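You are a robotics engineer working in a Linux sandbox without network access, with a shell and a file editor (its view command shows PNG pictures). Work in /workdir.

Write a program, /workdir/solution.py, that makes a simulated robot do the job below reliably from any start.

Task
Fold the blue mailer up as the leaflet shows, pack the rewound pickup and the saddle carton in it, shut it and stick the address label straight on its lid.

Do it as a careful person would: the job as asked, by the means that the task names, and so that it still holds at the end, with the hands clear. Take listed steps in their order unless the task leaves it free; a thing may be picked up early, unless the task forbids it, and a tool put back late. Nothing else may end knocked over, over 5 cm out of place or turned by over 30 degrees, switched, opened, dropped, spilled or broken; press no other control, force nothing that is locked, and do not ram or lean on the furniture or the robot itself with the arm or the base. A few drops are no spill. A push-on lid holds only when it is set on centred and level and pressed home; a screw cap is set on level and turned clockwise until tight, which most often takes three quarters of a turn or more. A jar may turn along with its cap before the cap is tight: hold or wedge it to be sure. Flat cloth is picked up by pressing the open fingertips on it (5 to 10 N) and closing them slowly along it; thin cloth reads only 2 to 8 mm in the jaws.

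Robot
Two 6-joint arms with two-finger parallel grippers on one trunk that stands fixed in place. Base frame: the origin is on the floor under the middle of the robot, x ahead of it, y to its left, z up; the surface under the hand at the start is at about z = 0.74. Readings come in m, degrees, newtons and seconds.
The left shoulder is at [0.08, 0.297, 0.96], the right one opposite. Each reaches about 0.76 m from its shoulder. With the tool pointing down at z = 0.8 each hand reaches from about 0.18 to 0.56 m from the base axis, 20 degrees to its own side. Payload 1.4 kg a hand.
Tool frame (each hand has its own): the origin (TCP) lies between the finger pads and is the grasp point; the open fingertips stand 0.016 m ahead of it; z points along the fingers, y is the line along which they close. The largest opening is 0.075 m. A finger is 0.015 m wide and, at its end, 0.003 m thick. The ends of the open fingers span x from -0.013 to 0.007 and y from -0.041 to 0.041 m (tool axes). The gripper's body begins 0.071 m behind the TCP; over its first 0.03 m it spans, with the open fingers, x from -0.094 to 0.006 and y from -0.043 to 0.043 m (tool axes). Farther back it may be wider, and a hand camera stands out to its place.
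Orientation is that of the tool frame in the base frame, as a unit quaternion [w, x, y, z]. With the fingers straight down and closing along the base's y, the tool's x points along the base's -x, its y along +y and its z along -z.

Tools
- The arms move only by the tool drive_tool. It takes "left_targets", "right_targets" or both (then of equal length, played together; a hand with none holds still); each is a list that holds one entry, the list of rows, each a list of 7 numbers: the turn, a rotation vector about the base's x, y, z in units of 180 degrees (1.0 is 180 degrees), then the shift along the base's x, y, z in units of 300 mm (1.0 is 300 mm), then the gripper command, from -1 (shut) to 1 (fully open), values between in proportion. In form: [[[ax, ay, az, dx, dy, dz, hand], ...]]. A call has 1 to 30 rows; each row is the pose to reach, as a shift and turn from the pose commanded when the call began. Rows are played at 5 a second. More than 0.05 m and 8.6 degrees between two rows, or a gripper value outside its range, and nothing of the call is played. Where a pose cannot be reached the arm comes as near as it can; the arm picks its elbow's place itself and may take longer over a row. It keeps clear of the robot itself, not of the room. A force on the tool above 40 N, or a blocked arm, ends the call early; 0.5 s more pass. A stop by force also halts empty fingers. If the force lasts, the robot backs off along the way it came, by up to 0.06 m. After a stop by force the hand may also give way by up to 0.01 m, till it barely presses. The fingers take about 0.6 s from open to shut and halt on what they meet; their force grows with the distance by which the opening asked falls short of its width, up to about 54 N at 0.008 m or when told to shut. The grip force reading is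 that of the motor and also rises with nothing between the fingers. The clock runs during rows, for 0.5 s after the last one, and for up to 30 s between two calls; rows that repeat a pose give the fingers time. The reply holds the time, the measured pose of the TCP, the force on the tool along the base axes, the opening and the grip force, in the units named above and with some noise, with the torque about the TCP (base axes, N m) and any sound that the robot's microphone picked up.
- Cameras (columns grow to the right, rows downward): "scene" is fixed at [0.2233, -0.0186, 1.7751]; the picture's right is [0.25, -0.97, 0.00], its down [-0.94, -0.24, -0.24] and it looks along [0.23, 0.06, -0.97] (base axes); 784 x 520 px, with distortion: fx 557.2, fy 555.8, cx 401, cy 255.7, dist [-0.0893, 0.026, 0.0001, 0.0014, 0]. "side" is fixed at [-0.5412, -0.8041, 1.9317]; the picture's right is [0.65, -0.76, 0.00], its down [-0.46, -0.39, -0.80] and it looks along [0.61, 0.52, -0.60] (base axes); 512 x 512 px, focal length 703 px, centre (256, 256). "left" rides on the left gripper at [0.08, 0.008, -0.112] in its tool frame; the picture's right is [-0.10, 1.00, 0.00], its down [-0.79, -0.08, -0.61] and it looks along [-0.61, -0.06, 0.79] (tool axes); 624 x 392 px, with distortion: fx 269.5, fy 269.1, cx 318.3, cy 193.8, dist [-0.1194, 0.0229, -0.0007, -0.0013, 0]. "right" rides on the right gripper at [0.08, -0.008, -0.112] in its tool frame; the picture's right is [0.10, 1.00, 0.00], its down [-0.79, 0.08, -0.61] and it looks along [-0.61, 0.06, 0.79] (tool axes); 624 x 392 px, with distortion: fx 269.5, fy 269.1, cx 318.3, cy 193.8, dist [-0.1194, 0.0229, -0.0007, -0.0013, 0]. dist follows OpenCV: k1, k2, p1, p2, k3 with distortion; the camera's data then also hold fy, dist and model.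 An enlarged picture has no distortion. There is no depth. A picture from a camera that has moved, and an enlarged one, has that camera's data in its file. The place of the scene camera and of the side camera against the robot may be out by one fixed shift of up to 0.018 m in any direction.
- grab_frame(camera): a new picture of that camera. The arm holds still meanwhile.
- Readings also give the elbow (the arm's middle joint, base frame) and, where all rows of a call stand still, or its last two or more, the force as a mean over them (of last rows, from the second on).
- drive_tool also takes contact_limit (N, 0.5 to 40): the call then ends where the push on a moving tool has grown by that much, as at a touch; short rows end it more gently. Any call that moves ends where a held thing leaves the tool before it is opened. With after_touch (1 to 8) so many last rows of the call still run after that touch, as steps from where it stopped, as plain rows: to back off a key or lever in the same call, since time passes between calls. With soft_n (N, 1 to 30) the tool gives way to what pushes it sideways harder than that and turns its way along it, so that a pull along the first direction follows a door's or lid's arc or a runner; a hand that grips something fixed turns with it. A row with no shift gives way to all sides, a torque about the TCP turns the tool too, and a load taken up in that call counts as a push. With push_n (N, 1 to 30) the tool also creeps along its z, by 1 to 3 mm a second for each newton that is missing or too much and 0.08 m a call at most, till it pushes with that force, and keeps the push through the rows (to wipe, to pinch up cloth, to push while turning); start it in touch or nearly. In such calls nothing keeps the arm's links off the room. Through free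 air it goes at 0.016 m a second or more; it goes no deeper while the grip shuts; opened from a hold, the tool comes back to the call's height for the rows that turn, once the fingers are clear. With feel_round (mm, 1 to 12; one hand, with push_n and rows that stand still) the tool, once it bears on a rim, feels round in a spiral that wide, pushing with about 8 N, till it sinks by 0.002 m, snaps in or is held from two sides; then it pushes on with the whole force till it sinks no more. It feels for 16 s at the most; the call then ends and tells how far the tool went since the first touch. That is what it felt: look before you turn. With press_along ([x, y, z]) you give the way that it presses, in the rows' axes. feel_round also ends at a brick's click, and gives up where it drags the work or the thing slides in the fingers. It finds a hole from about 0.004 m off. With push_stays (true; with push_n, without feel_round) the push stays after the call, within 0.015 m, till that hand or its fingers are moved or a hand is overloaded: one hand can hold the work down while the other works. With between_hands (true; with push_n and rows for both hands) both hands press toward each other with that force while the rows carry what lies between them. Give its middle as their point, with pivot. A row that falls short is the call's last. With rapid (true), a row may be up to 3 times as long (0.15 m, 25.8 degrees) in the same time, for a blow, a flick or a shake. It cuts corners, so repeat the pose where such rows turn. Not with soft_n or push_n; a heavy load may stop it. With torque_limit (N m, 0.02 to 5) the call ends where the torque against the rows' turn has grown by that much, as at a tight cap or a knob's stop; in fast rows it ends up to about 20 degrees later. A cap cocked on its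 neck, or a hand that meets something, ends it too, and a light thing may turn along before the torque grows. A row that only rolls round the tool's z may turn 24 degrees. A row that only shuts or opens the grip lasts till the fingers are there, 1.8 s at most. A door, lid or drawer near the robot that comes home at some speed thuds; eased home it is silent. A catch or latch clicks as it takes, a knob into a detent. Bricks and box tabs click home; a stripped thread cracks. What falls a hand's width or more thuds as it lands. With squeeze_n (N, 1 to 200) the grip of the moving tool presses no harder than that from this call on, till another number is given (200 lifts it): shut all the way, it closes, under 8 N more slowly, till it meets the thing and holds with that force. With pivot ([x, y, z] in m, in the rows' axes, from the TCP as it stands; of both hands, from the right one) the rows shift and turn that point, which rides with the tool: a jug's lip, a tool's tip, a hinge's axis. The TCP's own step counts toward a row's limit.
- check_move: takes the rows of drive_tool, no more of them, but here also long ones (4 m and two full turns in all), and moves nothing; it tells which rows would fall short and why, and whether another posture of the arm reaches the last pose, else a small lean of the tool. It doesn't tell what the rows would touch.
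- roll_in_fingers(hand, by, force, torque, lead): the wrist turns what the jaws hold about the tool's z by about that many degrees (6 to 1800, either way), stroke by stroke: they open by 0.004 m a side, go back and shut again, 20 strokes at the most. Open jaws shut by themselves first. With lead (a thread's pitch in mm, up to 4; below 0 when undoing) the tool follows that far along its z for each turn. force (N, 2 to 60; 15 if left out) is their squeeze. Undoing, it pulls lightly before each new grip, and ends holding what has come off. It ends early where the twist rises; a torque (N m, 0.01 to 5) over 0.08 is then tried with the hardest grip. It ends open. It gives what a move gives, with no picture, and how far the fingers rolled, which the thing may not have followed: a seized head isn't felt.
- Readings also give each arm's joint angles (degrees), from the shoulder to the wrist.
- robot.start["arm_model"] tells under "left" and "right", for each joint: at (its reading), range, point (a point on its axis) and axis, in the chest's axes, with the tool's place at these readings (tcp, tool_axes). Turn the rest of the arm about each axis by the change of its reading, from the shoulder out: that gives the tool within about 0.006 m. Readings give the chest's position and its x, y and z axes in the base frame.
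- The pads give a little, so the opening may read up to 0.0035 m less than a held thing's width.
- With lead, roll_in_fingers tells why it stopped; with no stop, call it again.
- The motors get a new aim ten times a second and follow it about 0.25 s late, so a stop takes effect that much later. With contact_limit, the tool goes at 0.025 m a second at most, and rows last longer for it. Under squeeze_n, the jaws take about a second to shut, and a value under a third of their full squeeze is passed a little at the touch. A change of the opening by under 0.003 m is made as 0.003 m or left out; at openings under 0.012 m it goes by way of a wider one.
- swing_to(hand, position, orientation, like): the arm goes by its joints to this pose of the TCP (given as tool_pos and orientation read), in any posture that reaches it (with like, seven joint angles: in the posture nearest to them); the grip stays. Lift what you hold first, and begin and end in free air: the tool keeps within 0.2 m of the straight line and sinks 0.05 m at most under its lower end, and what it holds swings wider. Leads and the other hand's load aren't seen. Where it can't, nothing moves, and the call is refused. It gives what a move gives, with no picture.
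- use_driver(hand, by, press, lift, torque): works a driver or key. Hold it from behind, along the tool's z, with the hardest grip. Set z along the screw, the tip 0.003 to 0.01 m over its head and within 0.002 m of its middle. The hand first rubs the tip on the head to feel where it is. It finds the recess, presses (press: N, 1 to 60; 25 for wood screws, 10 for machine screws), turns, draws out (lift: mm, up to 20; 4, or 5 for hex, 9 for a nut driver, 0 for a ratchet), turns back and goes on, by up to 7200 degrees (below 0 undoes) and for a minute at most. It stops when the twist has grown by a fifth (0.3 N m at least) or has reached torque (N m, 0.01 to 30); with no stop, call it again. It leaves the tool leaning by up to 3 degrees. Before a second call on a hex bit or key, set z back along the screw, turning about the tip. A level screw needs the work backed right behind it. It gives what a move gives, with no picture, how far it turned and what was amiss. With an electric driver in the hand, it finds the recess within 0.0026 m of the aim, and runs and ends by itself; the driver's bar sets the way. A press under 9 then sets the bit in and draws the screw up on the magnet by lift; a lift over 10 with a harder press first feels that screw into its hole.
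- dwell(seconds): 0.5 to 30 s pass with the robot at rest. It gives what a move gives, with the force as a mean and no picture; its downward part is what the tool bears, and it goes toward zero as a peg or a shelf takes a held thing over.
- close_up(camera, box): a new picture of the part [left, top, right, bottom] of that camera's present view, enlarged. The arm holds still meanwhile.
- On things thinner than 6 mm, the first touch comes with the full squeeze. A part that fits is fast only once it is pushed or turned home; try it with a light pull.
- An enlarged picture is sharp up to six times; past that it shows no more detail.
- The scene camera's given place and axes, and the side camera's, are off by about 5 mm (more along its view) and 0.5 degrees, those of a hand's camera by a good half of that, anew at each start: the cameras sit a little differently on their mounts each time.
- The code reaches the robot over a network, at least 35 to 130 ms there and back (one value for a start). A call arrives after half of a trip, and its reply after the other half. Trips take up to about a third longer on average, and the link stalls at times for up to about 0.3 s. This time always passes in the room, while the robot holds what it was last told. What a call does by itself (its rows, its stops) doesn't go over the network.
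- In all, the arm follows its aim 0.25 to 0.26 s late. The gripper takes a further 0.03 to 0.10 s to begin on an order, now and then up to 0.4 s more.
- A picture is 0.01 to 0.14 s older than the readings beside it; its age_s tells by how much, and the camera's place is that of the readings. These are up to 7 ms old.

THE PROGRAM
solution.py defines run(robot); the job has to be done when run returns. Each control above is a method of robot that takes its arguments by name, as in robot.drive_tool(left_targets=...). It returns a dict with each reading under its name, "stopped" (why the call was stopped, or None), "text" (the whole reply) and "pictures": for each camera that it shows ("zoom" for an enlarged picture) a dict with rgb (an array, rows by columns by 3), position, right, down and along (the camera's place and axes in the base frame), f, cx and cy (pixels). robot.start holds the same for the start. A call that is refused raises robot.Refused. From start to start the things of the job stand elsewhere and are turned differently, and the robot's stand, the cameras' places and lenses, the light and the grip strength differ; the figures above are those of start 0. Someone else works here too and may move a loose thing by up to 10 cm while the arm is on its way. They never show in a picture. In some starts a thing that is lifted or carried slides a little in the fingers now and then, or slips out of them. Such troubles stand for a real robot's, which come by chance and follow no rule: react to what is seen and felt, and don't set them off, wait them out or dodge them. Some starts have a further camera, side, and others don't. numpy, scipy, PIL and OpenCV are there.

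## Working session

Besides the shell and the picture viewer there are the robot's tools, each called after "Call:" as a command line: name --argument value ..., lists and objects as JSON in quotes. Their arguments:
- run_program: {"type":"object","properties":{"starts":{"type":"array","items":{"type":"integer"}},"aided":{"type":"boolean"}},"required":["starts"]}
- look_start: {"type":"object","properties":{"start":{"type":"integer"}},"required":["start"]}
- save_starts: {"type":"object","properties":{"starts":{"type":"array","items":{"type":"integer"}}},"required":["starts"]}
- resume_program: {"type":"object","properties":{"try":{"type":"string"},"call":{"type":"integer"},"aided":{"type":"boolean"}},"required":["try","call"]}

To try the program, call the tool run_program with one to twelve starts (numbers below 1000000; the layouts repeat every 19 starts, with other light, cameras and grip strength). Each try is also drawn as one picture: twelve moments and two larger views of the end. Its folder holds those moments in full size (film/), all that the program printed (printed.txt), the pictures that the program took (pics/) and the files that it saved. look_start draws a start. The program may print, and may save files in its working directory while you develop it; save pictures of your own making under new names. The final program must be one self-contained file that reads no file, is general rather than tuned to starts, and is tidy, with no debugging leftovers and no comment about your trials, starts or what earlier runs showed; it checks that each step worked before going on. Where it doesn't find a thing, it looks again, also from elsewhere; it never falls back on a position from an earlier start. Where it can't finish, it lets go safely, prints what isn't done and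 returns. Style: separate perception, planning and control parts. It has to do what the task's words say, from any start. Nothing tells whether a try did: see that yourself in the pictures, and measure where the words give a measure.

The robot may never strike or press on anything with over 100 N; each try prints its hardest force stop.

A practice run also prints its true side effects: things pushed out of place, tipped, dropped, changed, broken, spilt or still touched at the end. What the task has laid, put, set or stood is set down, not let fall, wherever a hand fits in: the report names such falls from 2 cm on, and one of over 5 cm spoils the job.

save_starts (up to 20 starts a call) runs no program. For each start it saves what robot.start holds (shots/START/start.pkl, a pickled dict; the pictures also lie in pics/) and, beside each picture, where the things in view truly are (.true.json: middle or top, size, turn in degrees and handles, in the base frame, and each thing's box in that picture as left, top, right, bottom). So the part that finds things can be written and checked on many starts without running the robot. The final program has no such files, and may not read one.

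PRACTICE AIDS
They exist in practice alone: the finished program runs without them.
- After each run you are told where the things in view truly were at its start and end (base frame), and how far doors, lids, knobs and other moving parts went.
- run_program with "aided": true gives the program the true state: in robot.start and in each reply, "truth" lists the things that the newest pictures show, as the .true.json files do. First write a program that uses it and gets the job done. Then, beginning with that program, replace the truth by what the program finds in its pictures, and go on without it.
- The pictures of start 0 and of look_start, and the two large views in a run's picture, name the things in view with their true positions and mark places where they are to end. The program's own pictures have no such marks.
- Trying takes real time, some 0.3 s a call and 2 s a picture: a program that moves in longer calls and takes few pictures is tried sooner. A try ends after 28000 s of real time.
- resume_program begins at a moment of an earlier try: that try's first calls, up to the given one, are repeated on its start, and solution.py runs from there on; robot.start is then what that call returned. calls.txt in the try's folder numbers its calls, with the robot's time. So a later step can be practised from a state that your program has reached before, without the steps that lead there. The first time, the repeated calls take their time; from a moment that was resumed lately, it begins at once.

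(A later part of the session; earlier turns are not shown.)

View /workdir/dev/sc0.png

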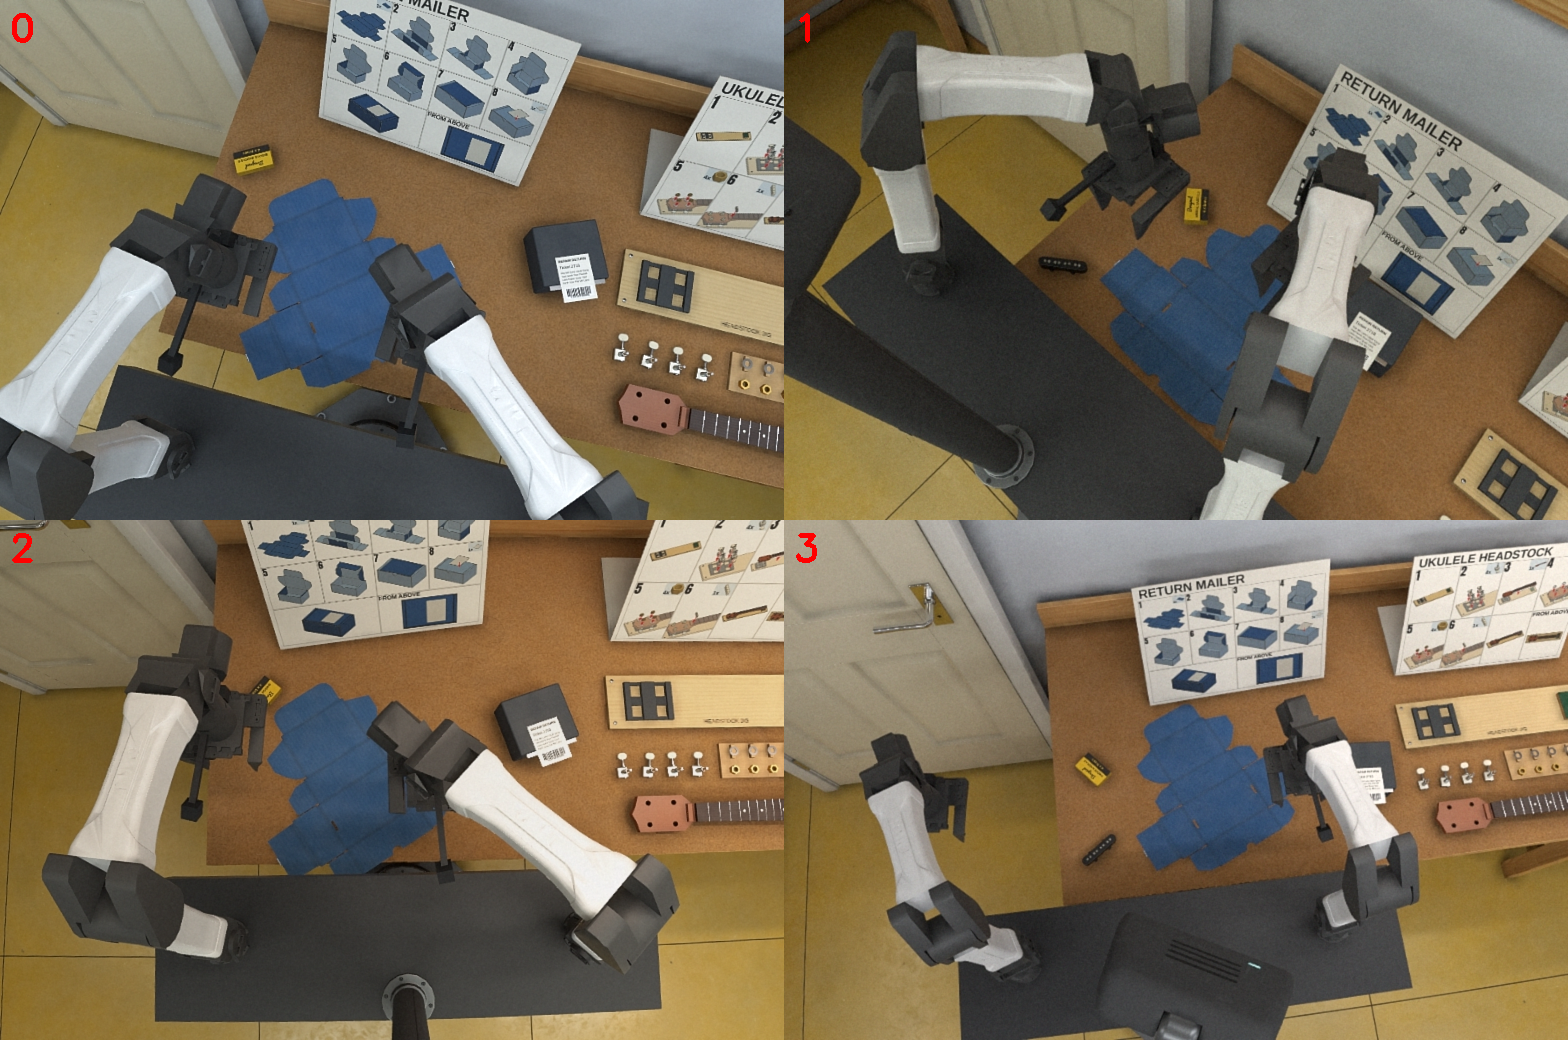

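View /workdir/dev/sc1.png

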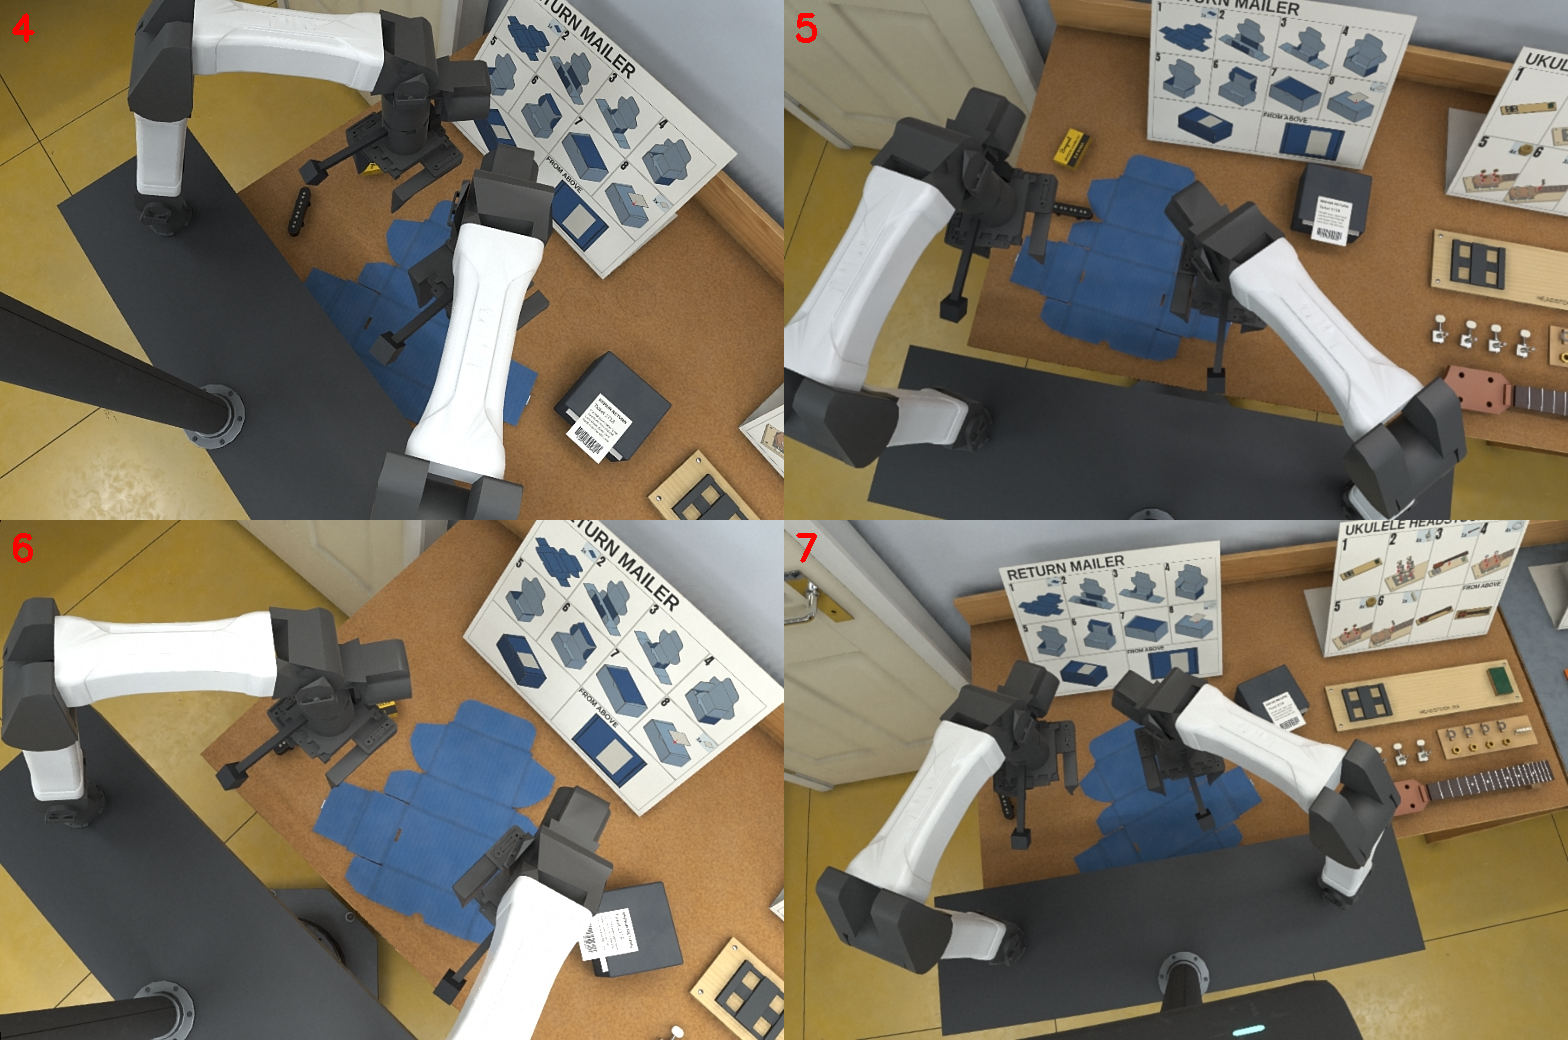

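View /workdir/dev/sc2.png

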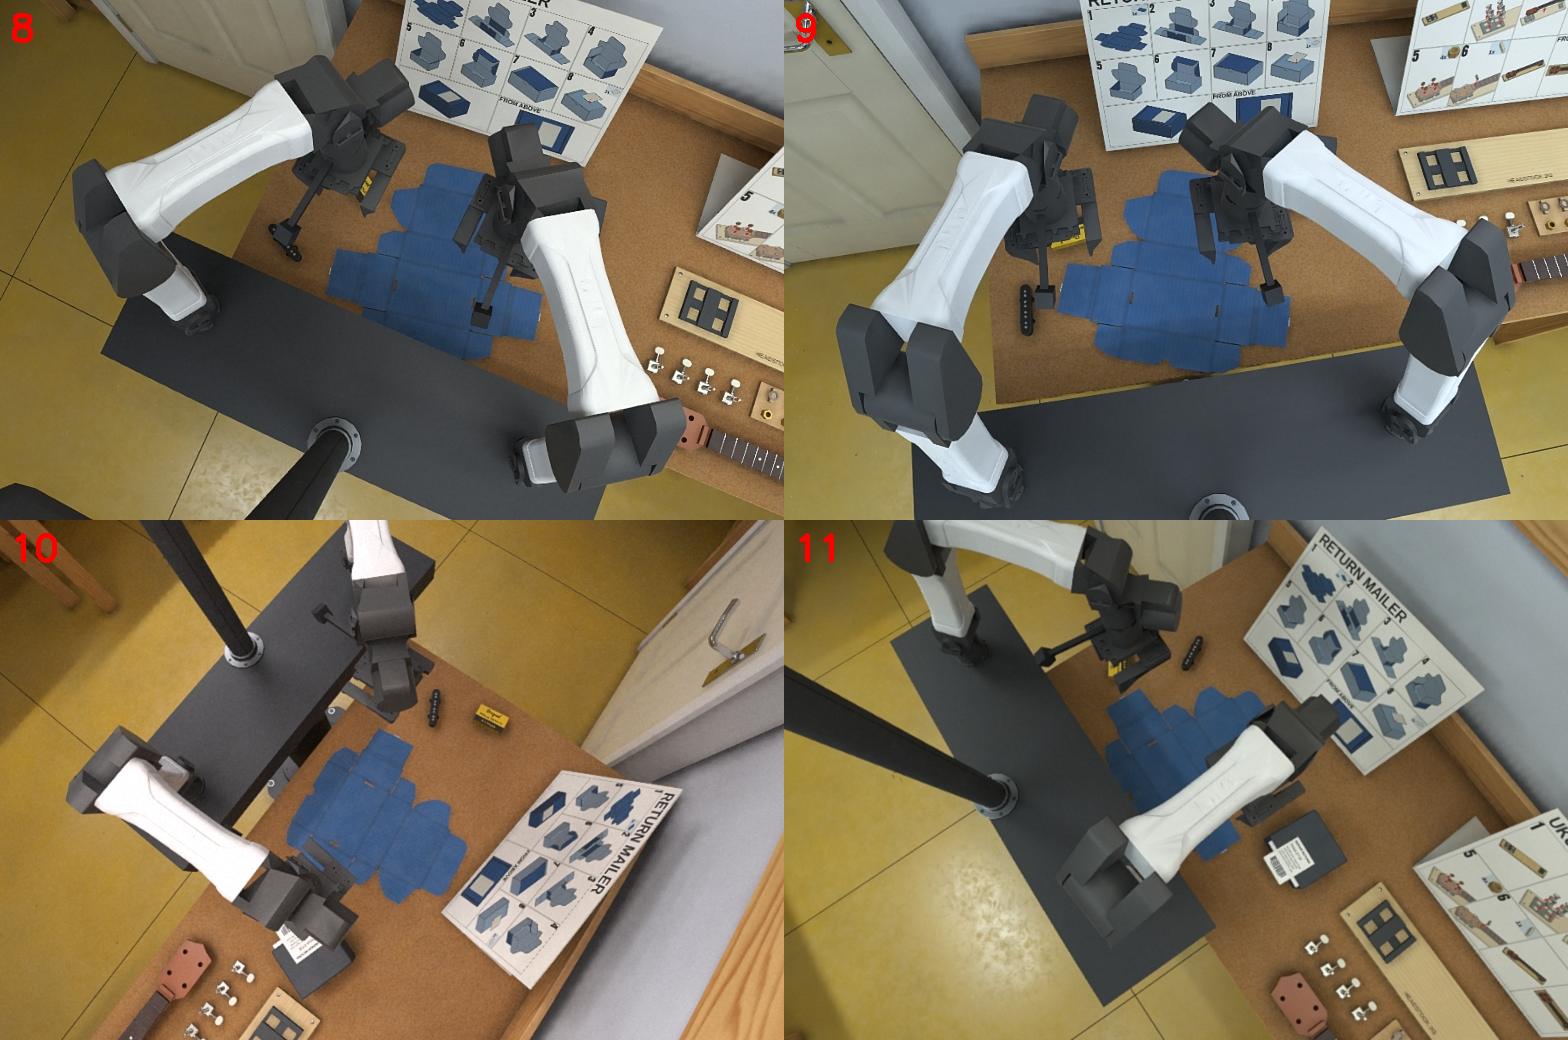

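View /workdir/dev/sc3.png

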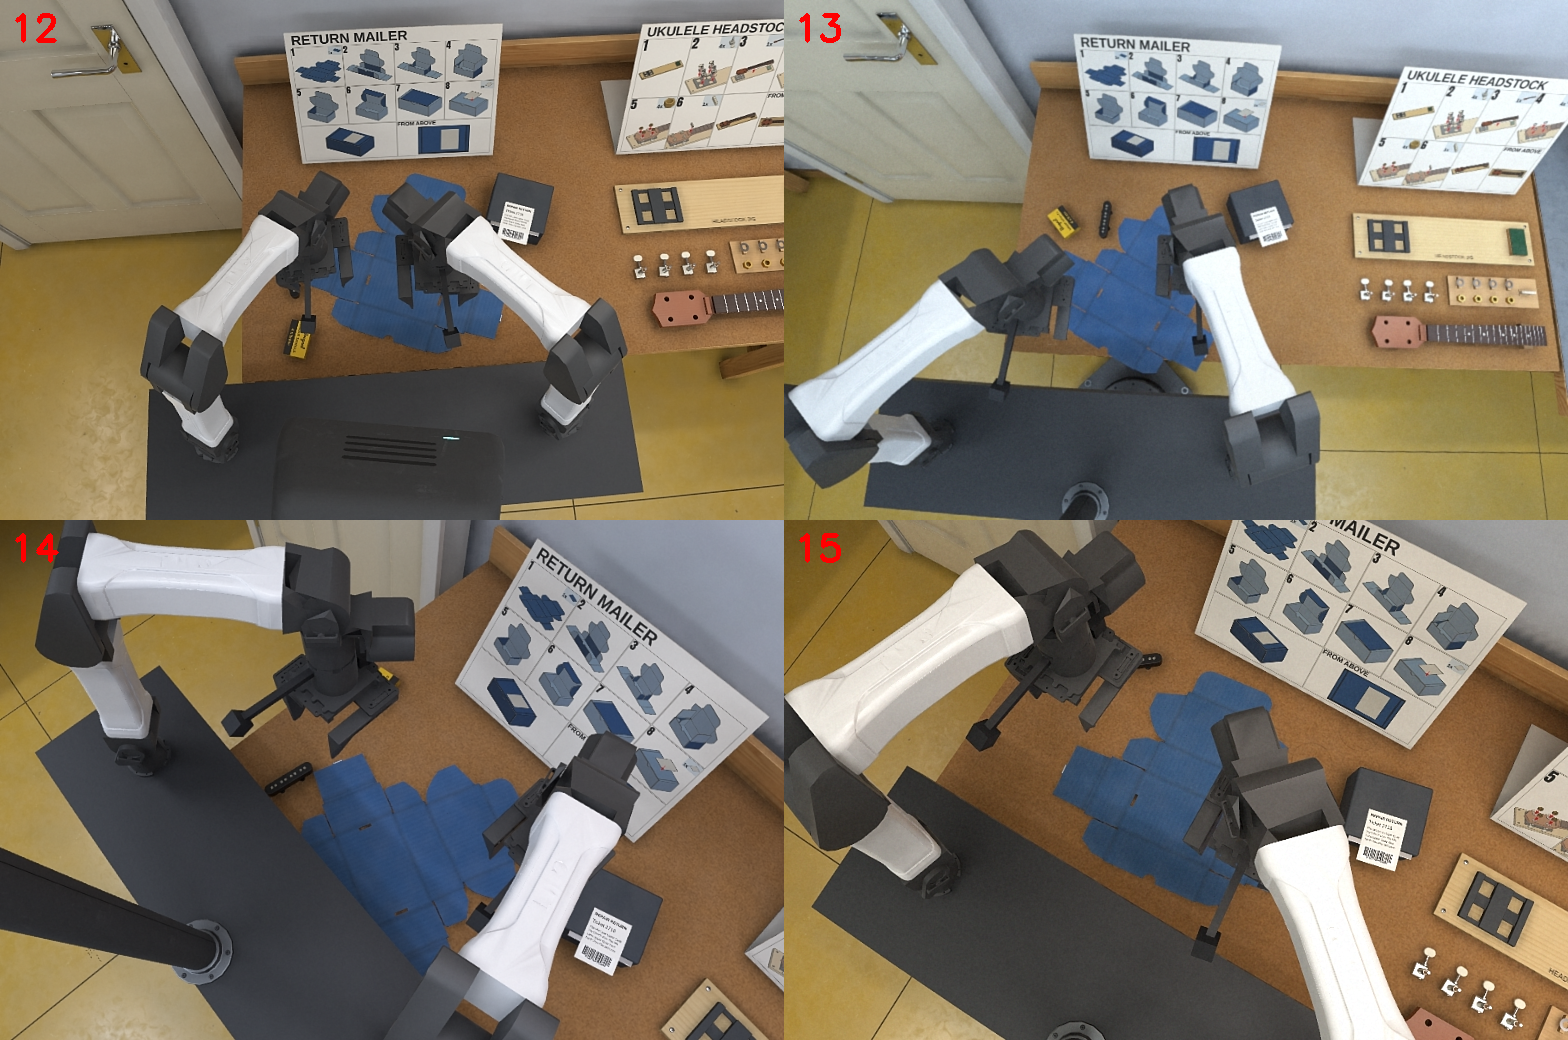

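View /workdir/dev/sc4.png

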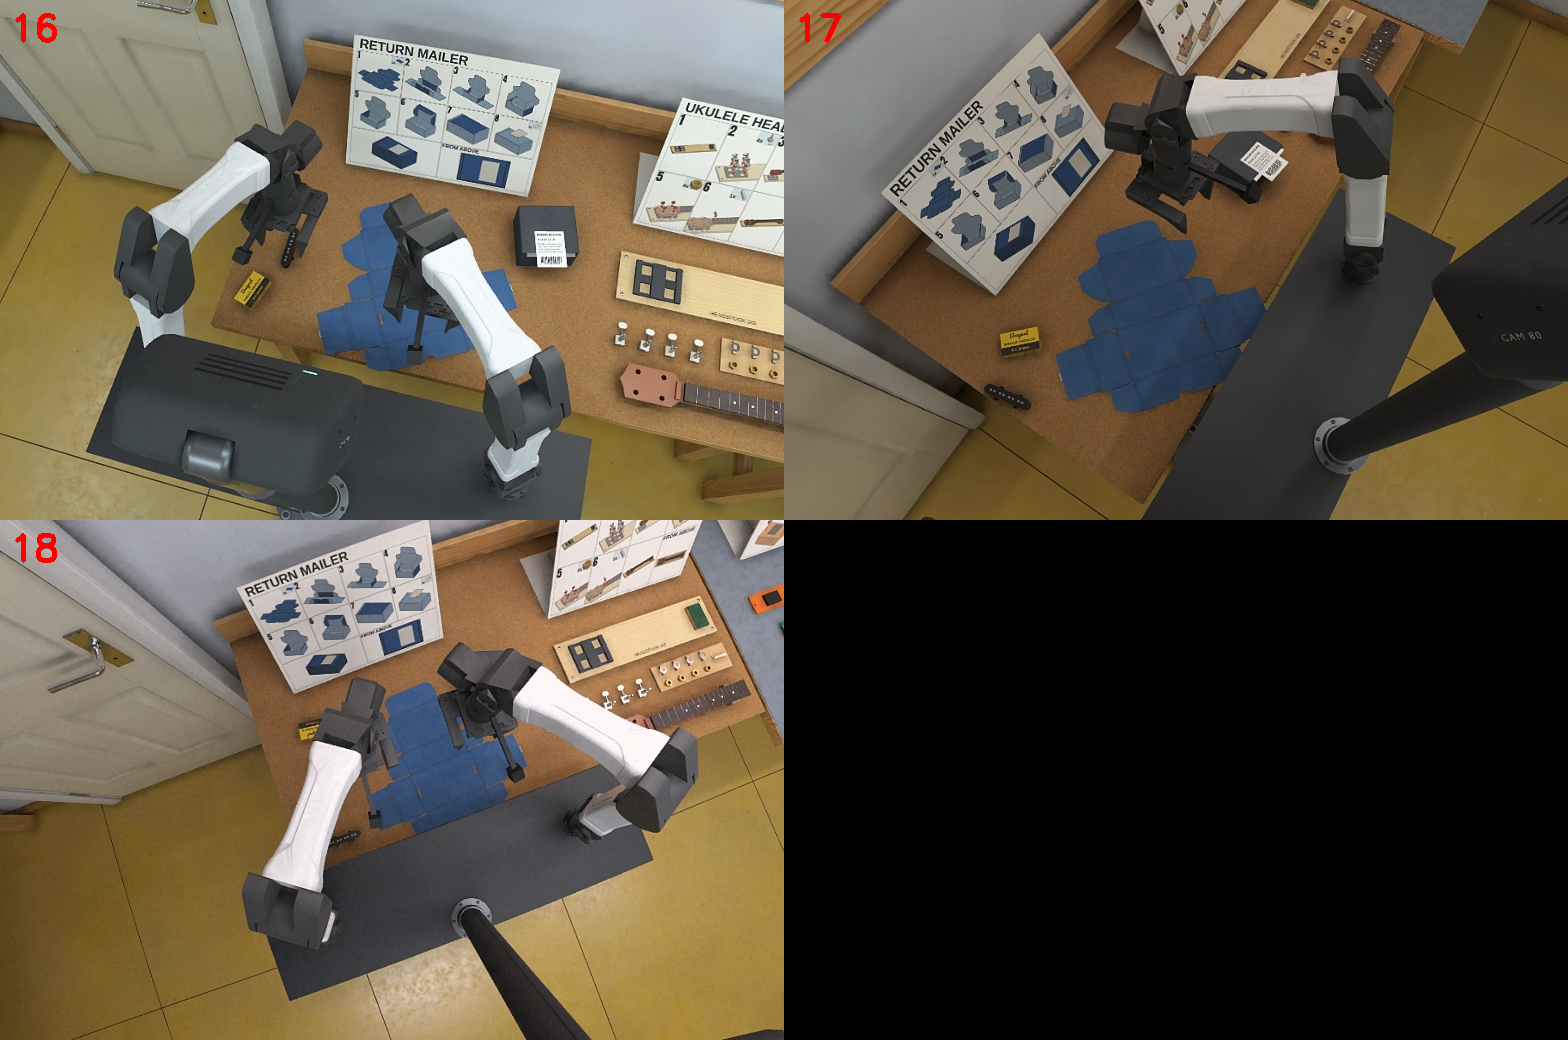

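```bash
cd /workdir; cat > solution.py <<'EOF'
import numpy as np, cv2, json
def save(name, pic):
    cv2.imwrite(name+'.png', pic['rgb'][:,:,::-1])
def run(robot):
    print(json.dumps(robot.start.get('truth'))[:6000])
    r=robot.grab_frame(camera='scene')
    print(r['text'])
    r=robot.drive_tool(left_targets=[[[0,0,0,0,0.1*k,0,1] for k in range(1,8)]], right_targets=[[[0,0,0,0,-0.1*k,0,1] for k in range(1,8)]])
    print(r['text'], r.keys(), r['pictures'].keys())
    r=robot.grab_frame(camera='scene')
    for i,b in enumerate([[275,20,515,170],[280,40,345,85],[335,40,400,85],[385,40,450,85],[440,35,505,85],[285,80,350,125],[340,80,405,125],[390,80,455,125],[440,78,505,125],[290,120,400,165],[390,118,500,163],[480,165,570,255],[290,160,520,370]]):
        r=robot.close_up(camera='scene', box=b)
        save(f'z{i}', r['pictures']['zoom'])
    print(r['text'], {k:v for k,v in r['pictures']['zoom'].items() if k!='rgb'}, r['pictures']['zoom']['rgb'].shape)
EOF
```

```text
(no output)
```

Call:
run_program --starts '[12]' --aided true

```text
start 12: the program ran to its end; ended at 4 s after 16 calls; force stops 0; side effects: none; picture: runs/002_start12/film.png
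truly, at the start (base frame, m): blue mailer middle [0.347, -0.046, 0.741], turned -111.0 degrees; rewound pickup middle [0.39, 0.183, 0.748], turned 9.0 degrees; blue mailer inside top [0.35, -0.048, 0.743], turned -111.0 degrees; saddle carton middle [0.258, 0.172, 0.748], turned 164.0 degrees; address label middle [0.451, -0.28, 0.815], turned -110.0 degrees; blue mailer left front ear middle [0.309, 0.077, 0.742], turned to -0.0 degrees (shut 90.0, open 0.0); blue mailer left outer wall middle [0.387, 0.059, 0.741], turned to -0.0 degrees (shut 90.0, open 0.0); blue mailer left wall top middle [0.398, 0.089, 0.741], turned to 0.0 degrees (shut 90.0, open 0.0); blue mailer left inner wall middle [0.41, 0.118, 0.741], turned to 0.0 degrees (shut 90.0, open 0.0); blue mailer front wall middle [0.272, -0.018, 0.741], turned to -0.0 degrees (shut 90.0, open 0.0); blue mailer right front ear middle [0.236, -0.114, 0.741], turned to -0.0 degrees (shut 90.0, open 0.0); blue mailer right outer wall middle [0.307, -0.152, 0.741], turned to 0.0 degrees (shut 90.0, open 0.0); blue mailer left back ear middle [0.457, 0.021, 0.741], turned to 0.0 degrees (shut 90.0, open 0.0); blue mailer right wall top middle [0.295, -0.182, 0.741], turned to 0.0 degrees (shut 90.0, open 0.0); blue mailer right inner wall middle [0.284, -0.211, 0.741], turned to 0.0 degrees (shut 90.0, open 0.0); blue mailer back wall middle [0.422, -0.075, 0.741], turned to -0.0 degrees (shut 90.0, open 0.0)
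truly, at the end (base frame, m): blue mailer middle [0.347, -0.046, 0.741], turned -111.0 degrees; rewound pickup middle [0.39, 0.183, 0.748], turned 9.0 degrees; blue mailer inside top [0.35, -0.048, 0.743], turned -111.0 degrees; saddle carton middle [0.258, 0.172, 0.748], turned 164.0 degrees; address label middle [0.451, -0.28, 0.815], turned -110.0 degrees; blue mailer right inner wall middle [0.284, -0.211, 0.741], turned to 0.0 degrees (shut 90.0, open 0.0); blue mailer right wall top middle [0.295, -0.182, 0.741], turned to 0.0 degrees (shut 90.0, open 0.0); blue mailer right outer wall middle [0.307, -0.152, 0.741], turned to 0.0 degrees (shut 90.0, open 0.0); blue mailer left inner wall middle [0.41, 0.118, 0.741], turned to 0.0 degrees (shut 90.0, open 0.0); blue mailer right back ear middle [0.384, -0.17, 0.741], turned to 0.0 degrees (shut 90.0, open 0.0); blue mailer right front ear middle [0.236, -0.114, 0.741], turned to -0.0 degrees (shut 90.0, open 0.0); blue mailer left front ear middle [0.309, 0.077, 0.742], turned to -0.0 degrees (shut 90.0, open 0.0); blue mailer left wall top middle [0.398, 0.089, 0.741], turned to 0.0 degrees (shut 90.0, open 0.0); label feeder middle [0.491, -0.295, 0.777], turned -110.0 degrees; blue mailer left outer wall middle [0.387, 0.059, 0.741], turned to -0.0 degrees (shut 90.0, open 0.0); blue mailer right lid wing middle [0.463, -0.19, 0.741], turned to 0.0 degrees (shut 90.0, open 0.0)
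truly, parts that move: blue mailer left front ear turns from 90 (shut) to 0 (open) degrees: -0 at the start, -0 to -0 on the way, -0 at the end; blue mailer left outer wall turns from 90 (shut) to 0 (open) degrees: -0 at the start, -0 to -0 on the way, -0 at the end; blue mailer left wall top turns from 90 (shut) to 0 (open) degrees: 0 at the start, 0 to 0 on the way, 0 at the end; blue mailer left inner wall turns from 90 (shut) to 0 (open) degrees: 0 at the start, 0 to 0 on the way, 0 at the end; blue mailer front wall turns from 90 (shut) to 0 (open) degrees: -0 at the start, -0 to -0 on the way, -0 at the end; blue mailer right front ear turns from 90 (shut) to 0 (open) degrees: -0 at the start, -0 to -0 on the way, -0 at the end; blue mailer right outer wall turns from 90 (shut) to 0 (open) degrees: 0 at the start, 0 to 0 on the way, 0 at the end; blue mailer left back ear turns from 90 (shut) to 0 (open) degrees: 0 at the start, 0 to 0 on the way, 0 at the end
.0]}, {"name": "blue mailer left back ear", "centre": [0.457, 0.021, 0.741], "handles": [[0.46, 0.038, 0.741]], "moves": "turns", "axis": [0.93, -0.36, 0.0], "pivot": [0.451, -0.001, 0.741], "now": 0.0, "shut_open": [90.0, 0.0]}, {"name": "blue mailer right wall top", "centre": [0.295, -0.182, 0.741], "moves": "turns", "axis": [-0.93, 0.36, 0.0], "pivot": [0.296, -0.178, 0.741], "now": 0.0, "shut_open": [90.0, 0.0]}, {"name": "blue mailer right inner wall", "centre": [0.284, -0.211, 0.741], "handles": [[0.276, -0.231, 0.741]], "moves": "turns", "axis": [-0.93, 0.36, 0.0], "pivot": [0.294, -0.185, 0.741], "now": 0.0, "shut_open": [90.0, 0.0]}, {"name": "blue mailer back wall", "centre": [0.422, -0.075, 0.741], "moves": "turns", "axis": [-0.36, -0.93, 0.0], "pivot": [0.395, -0.065, 0.741], "now": -0.0, "shut_open":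 [90.0, 0.0]}]
taken
time: 2.1
left_tool_pos: [0.3127, 0.3214, 0.9539]
left_orientation: [-0.006, 0.0, 1.0, 0.006]
left_wrist_force: [0.6, -0.5, 0.3]
left_wrist_torque: [-0.06, 0.01, 0.04]
left_opening: 0.075
left_grasp_force: 0.1
left_joint angles: [-3.6, 6.4, 0.0, 103.9, 70.4, 90.7, -3.6]
left_elbow: [0.1088, 0.3029, 1.222]
right_tool_pos: [0.2586, -0.3017, 1.0019]
right_orientation: [0.0, -0.002, 1.0, 0.0]
right_wrist_force: [2.3, 0.2, 0.8]
right_wrist_torque: [-0.03, 0.03, -0.06]
right_opening: 0.075
right_grasp_force: 0.1
right_joint angles: [-0.4, -6.3, 0.0, 105.6, 80.7, 90.0, -0.6]
right_elbow: [0.0511, -0.3, 1.222]
left joints allow a turn about the tool's z of: [120.0, -130.0]
right joints allow a turn about the tool's z of: [130.0, -120.0]
chest position: [0.0001, 0.0001, 0.9602]
chest axes: [[1.0, 0.0, 0.0], [0.0, 1.0, 0.0], [0.0, 0.0, 1.0]] dict_keys(['stopped', 'text', 'time', 'left_tool_pos', 'left_orientation', 'left_wrist_force', 'left_wrist_torque', 'left_opening', 'left_grasp_force', 'left_joint angles', 'left_elbow', 'right_tool_pos', 'right_orientation', 'right_wrist_force', 'right_wrist_torque', 'right_opening', 'right_grasp_force', 'right_joint angles', 'right_elbow', "left joints allow a turn about the tool's z of", "right joints allow a turn about the tool's z of", 'chest position', 'chest axes', 'truth', 'pictures']) dict_keys([])
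2.46 times; it has an f, cx and cy of its own {'position': array([ 0.0036, -0.0234,  2.0571]), 'right': array([-0.0717, -0.9974,  0.    ]), 'down': array([-0.9495,  0.0682, -0.3062]), 'along': array([ 0.3054, -0.022 , -0.952 ]), 'f': 1600.1, 'cx': 382.3, 'cy': 237.0, 'age_s': 0.048} (521, 784, 3)
```

```bash
cd /workdir; ls -R runs/002_start12 | head -70; cat runs/002_start12/calls.txt; python3 -c "
import cv2,numpy as np
d='runs/002_start12/'
import glob
ims=[cv2.imread(glob.glob(d+f'**/z{i}.png',recursive=True)[0]) for i in range(13)]
print([i.shape for i in ims])
ims2=[cv2.resize(i,(750,520)) for i in ims[1:9]]
cv2.imwrite('dev/leaf1.png',np.vstack([np.hstack(ims2[0:2]),np.hstack(ims2[2:4])]))
cv2.imwrite('dev/leaf2.png',np.vstack([np.hstack(ims2[4:6]),np.hstack(ims2[6:8])]))
"
```

```text
runs/002_start12:
calls.txt
film
film.png
pics
printed.txt
solution.py
z0.png
z1.png
z10.png
z11.png
z12.png
z2.png
z3.png
z4.png
z5.png
z6.png
z7.png
z8.png
z9.png

runs/002_start12/film:
00_0s.png
01_0s.png
02_0s.png
03_0s.png
04_0s.png
05_0s.png
06_2s.png
07_2s.png
08_2s.png
09_2s.png
10_4s.png
11_4s.png

runs/002_start12/pics:
000_left.json
000_left.png
000_right.json
000_right.png
000_scene.json
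000_scene.png
000_side.json
000_side.png
001_scene.json
001_scene.png
003_scene.json
003_scene.png
004_zoom.json
004_zoom.png
005_zoom.json
005_zoom.png
006_zoom.json
006_zoom.png
007_zoom.json
007_zoom.png
008_zoom.json
008_zoom.png
009_zoom.json
009_zoom.png
010_zoom.json
010_zoom.png
011_zoom.json
011_zoom.png
012_zoom.json
012_zoom.png
013_zoom.json
013_zoom.png
014_zoom.json
014_zoom.png
1 0.1 s grab_frame
2 2.1 s drive_tool
3 2.2 s grab_frame
4 2.4 s close_up
5 2.5 s close_up
6 2.6 s close_up
7 2.8 s close_up
8 2.9 s close_up
9 3.0 s close_up
10 3.2 s close_up
11 3.3 s close_up
12 3.5 s close_up
13 3.6 s close_up
14 3.7 s close_up
15 3.9 s close_up
16 4.0 s close_up
[(521, 784, 3), (521, 784, 3), (521, 784, 3), (521, 784, 3), (521, 784, 3), (521, 784, 3), (521, 784, 3), (521, 784, 3), (521, 784, 3), (521, 784, 3), (521, 784, 3), (521, 784, 3), (521, 784, 3)]
```

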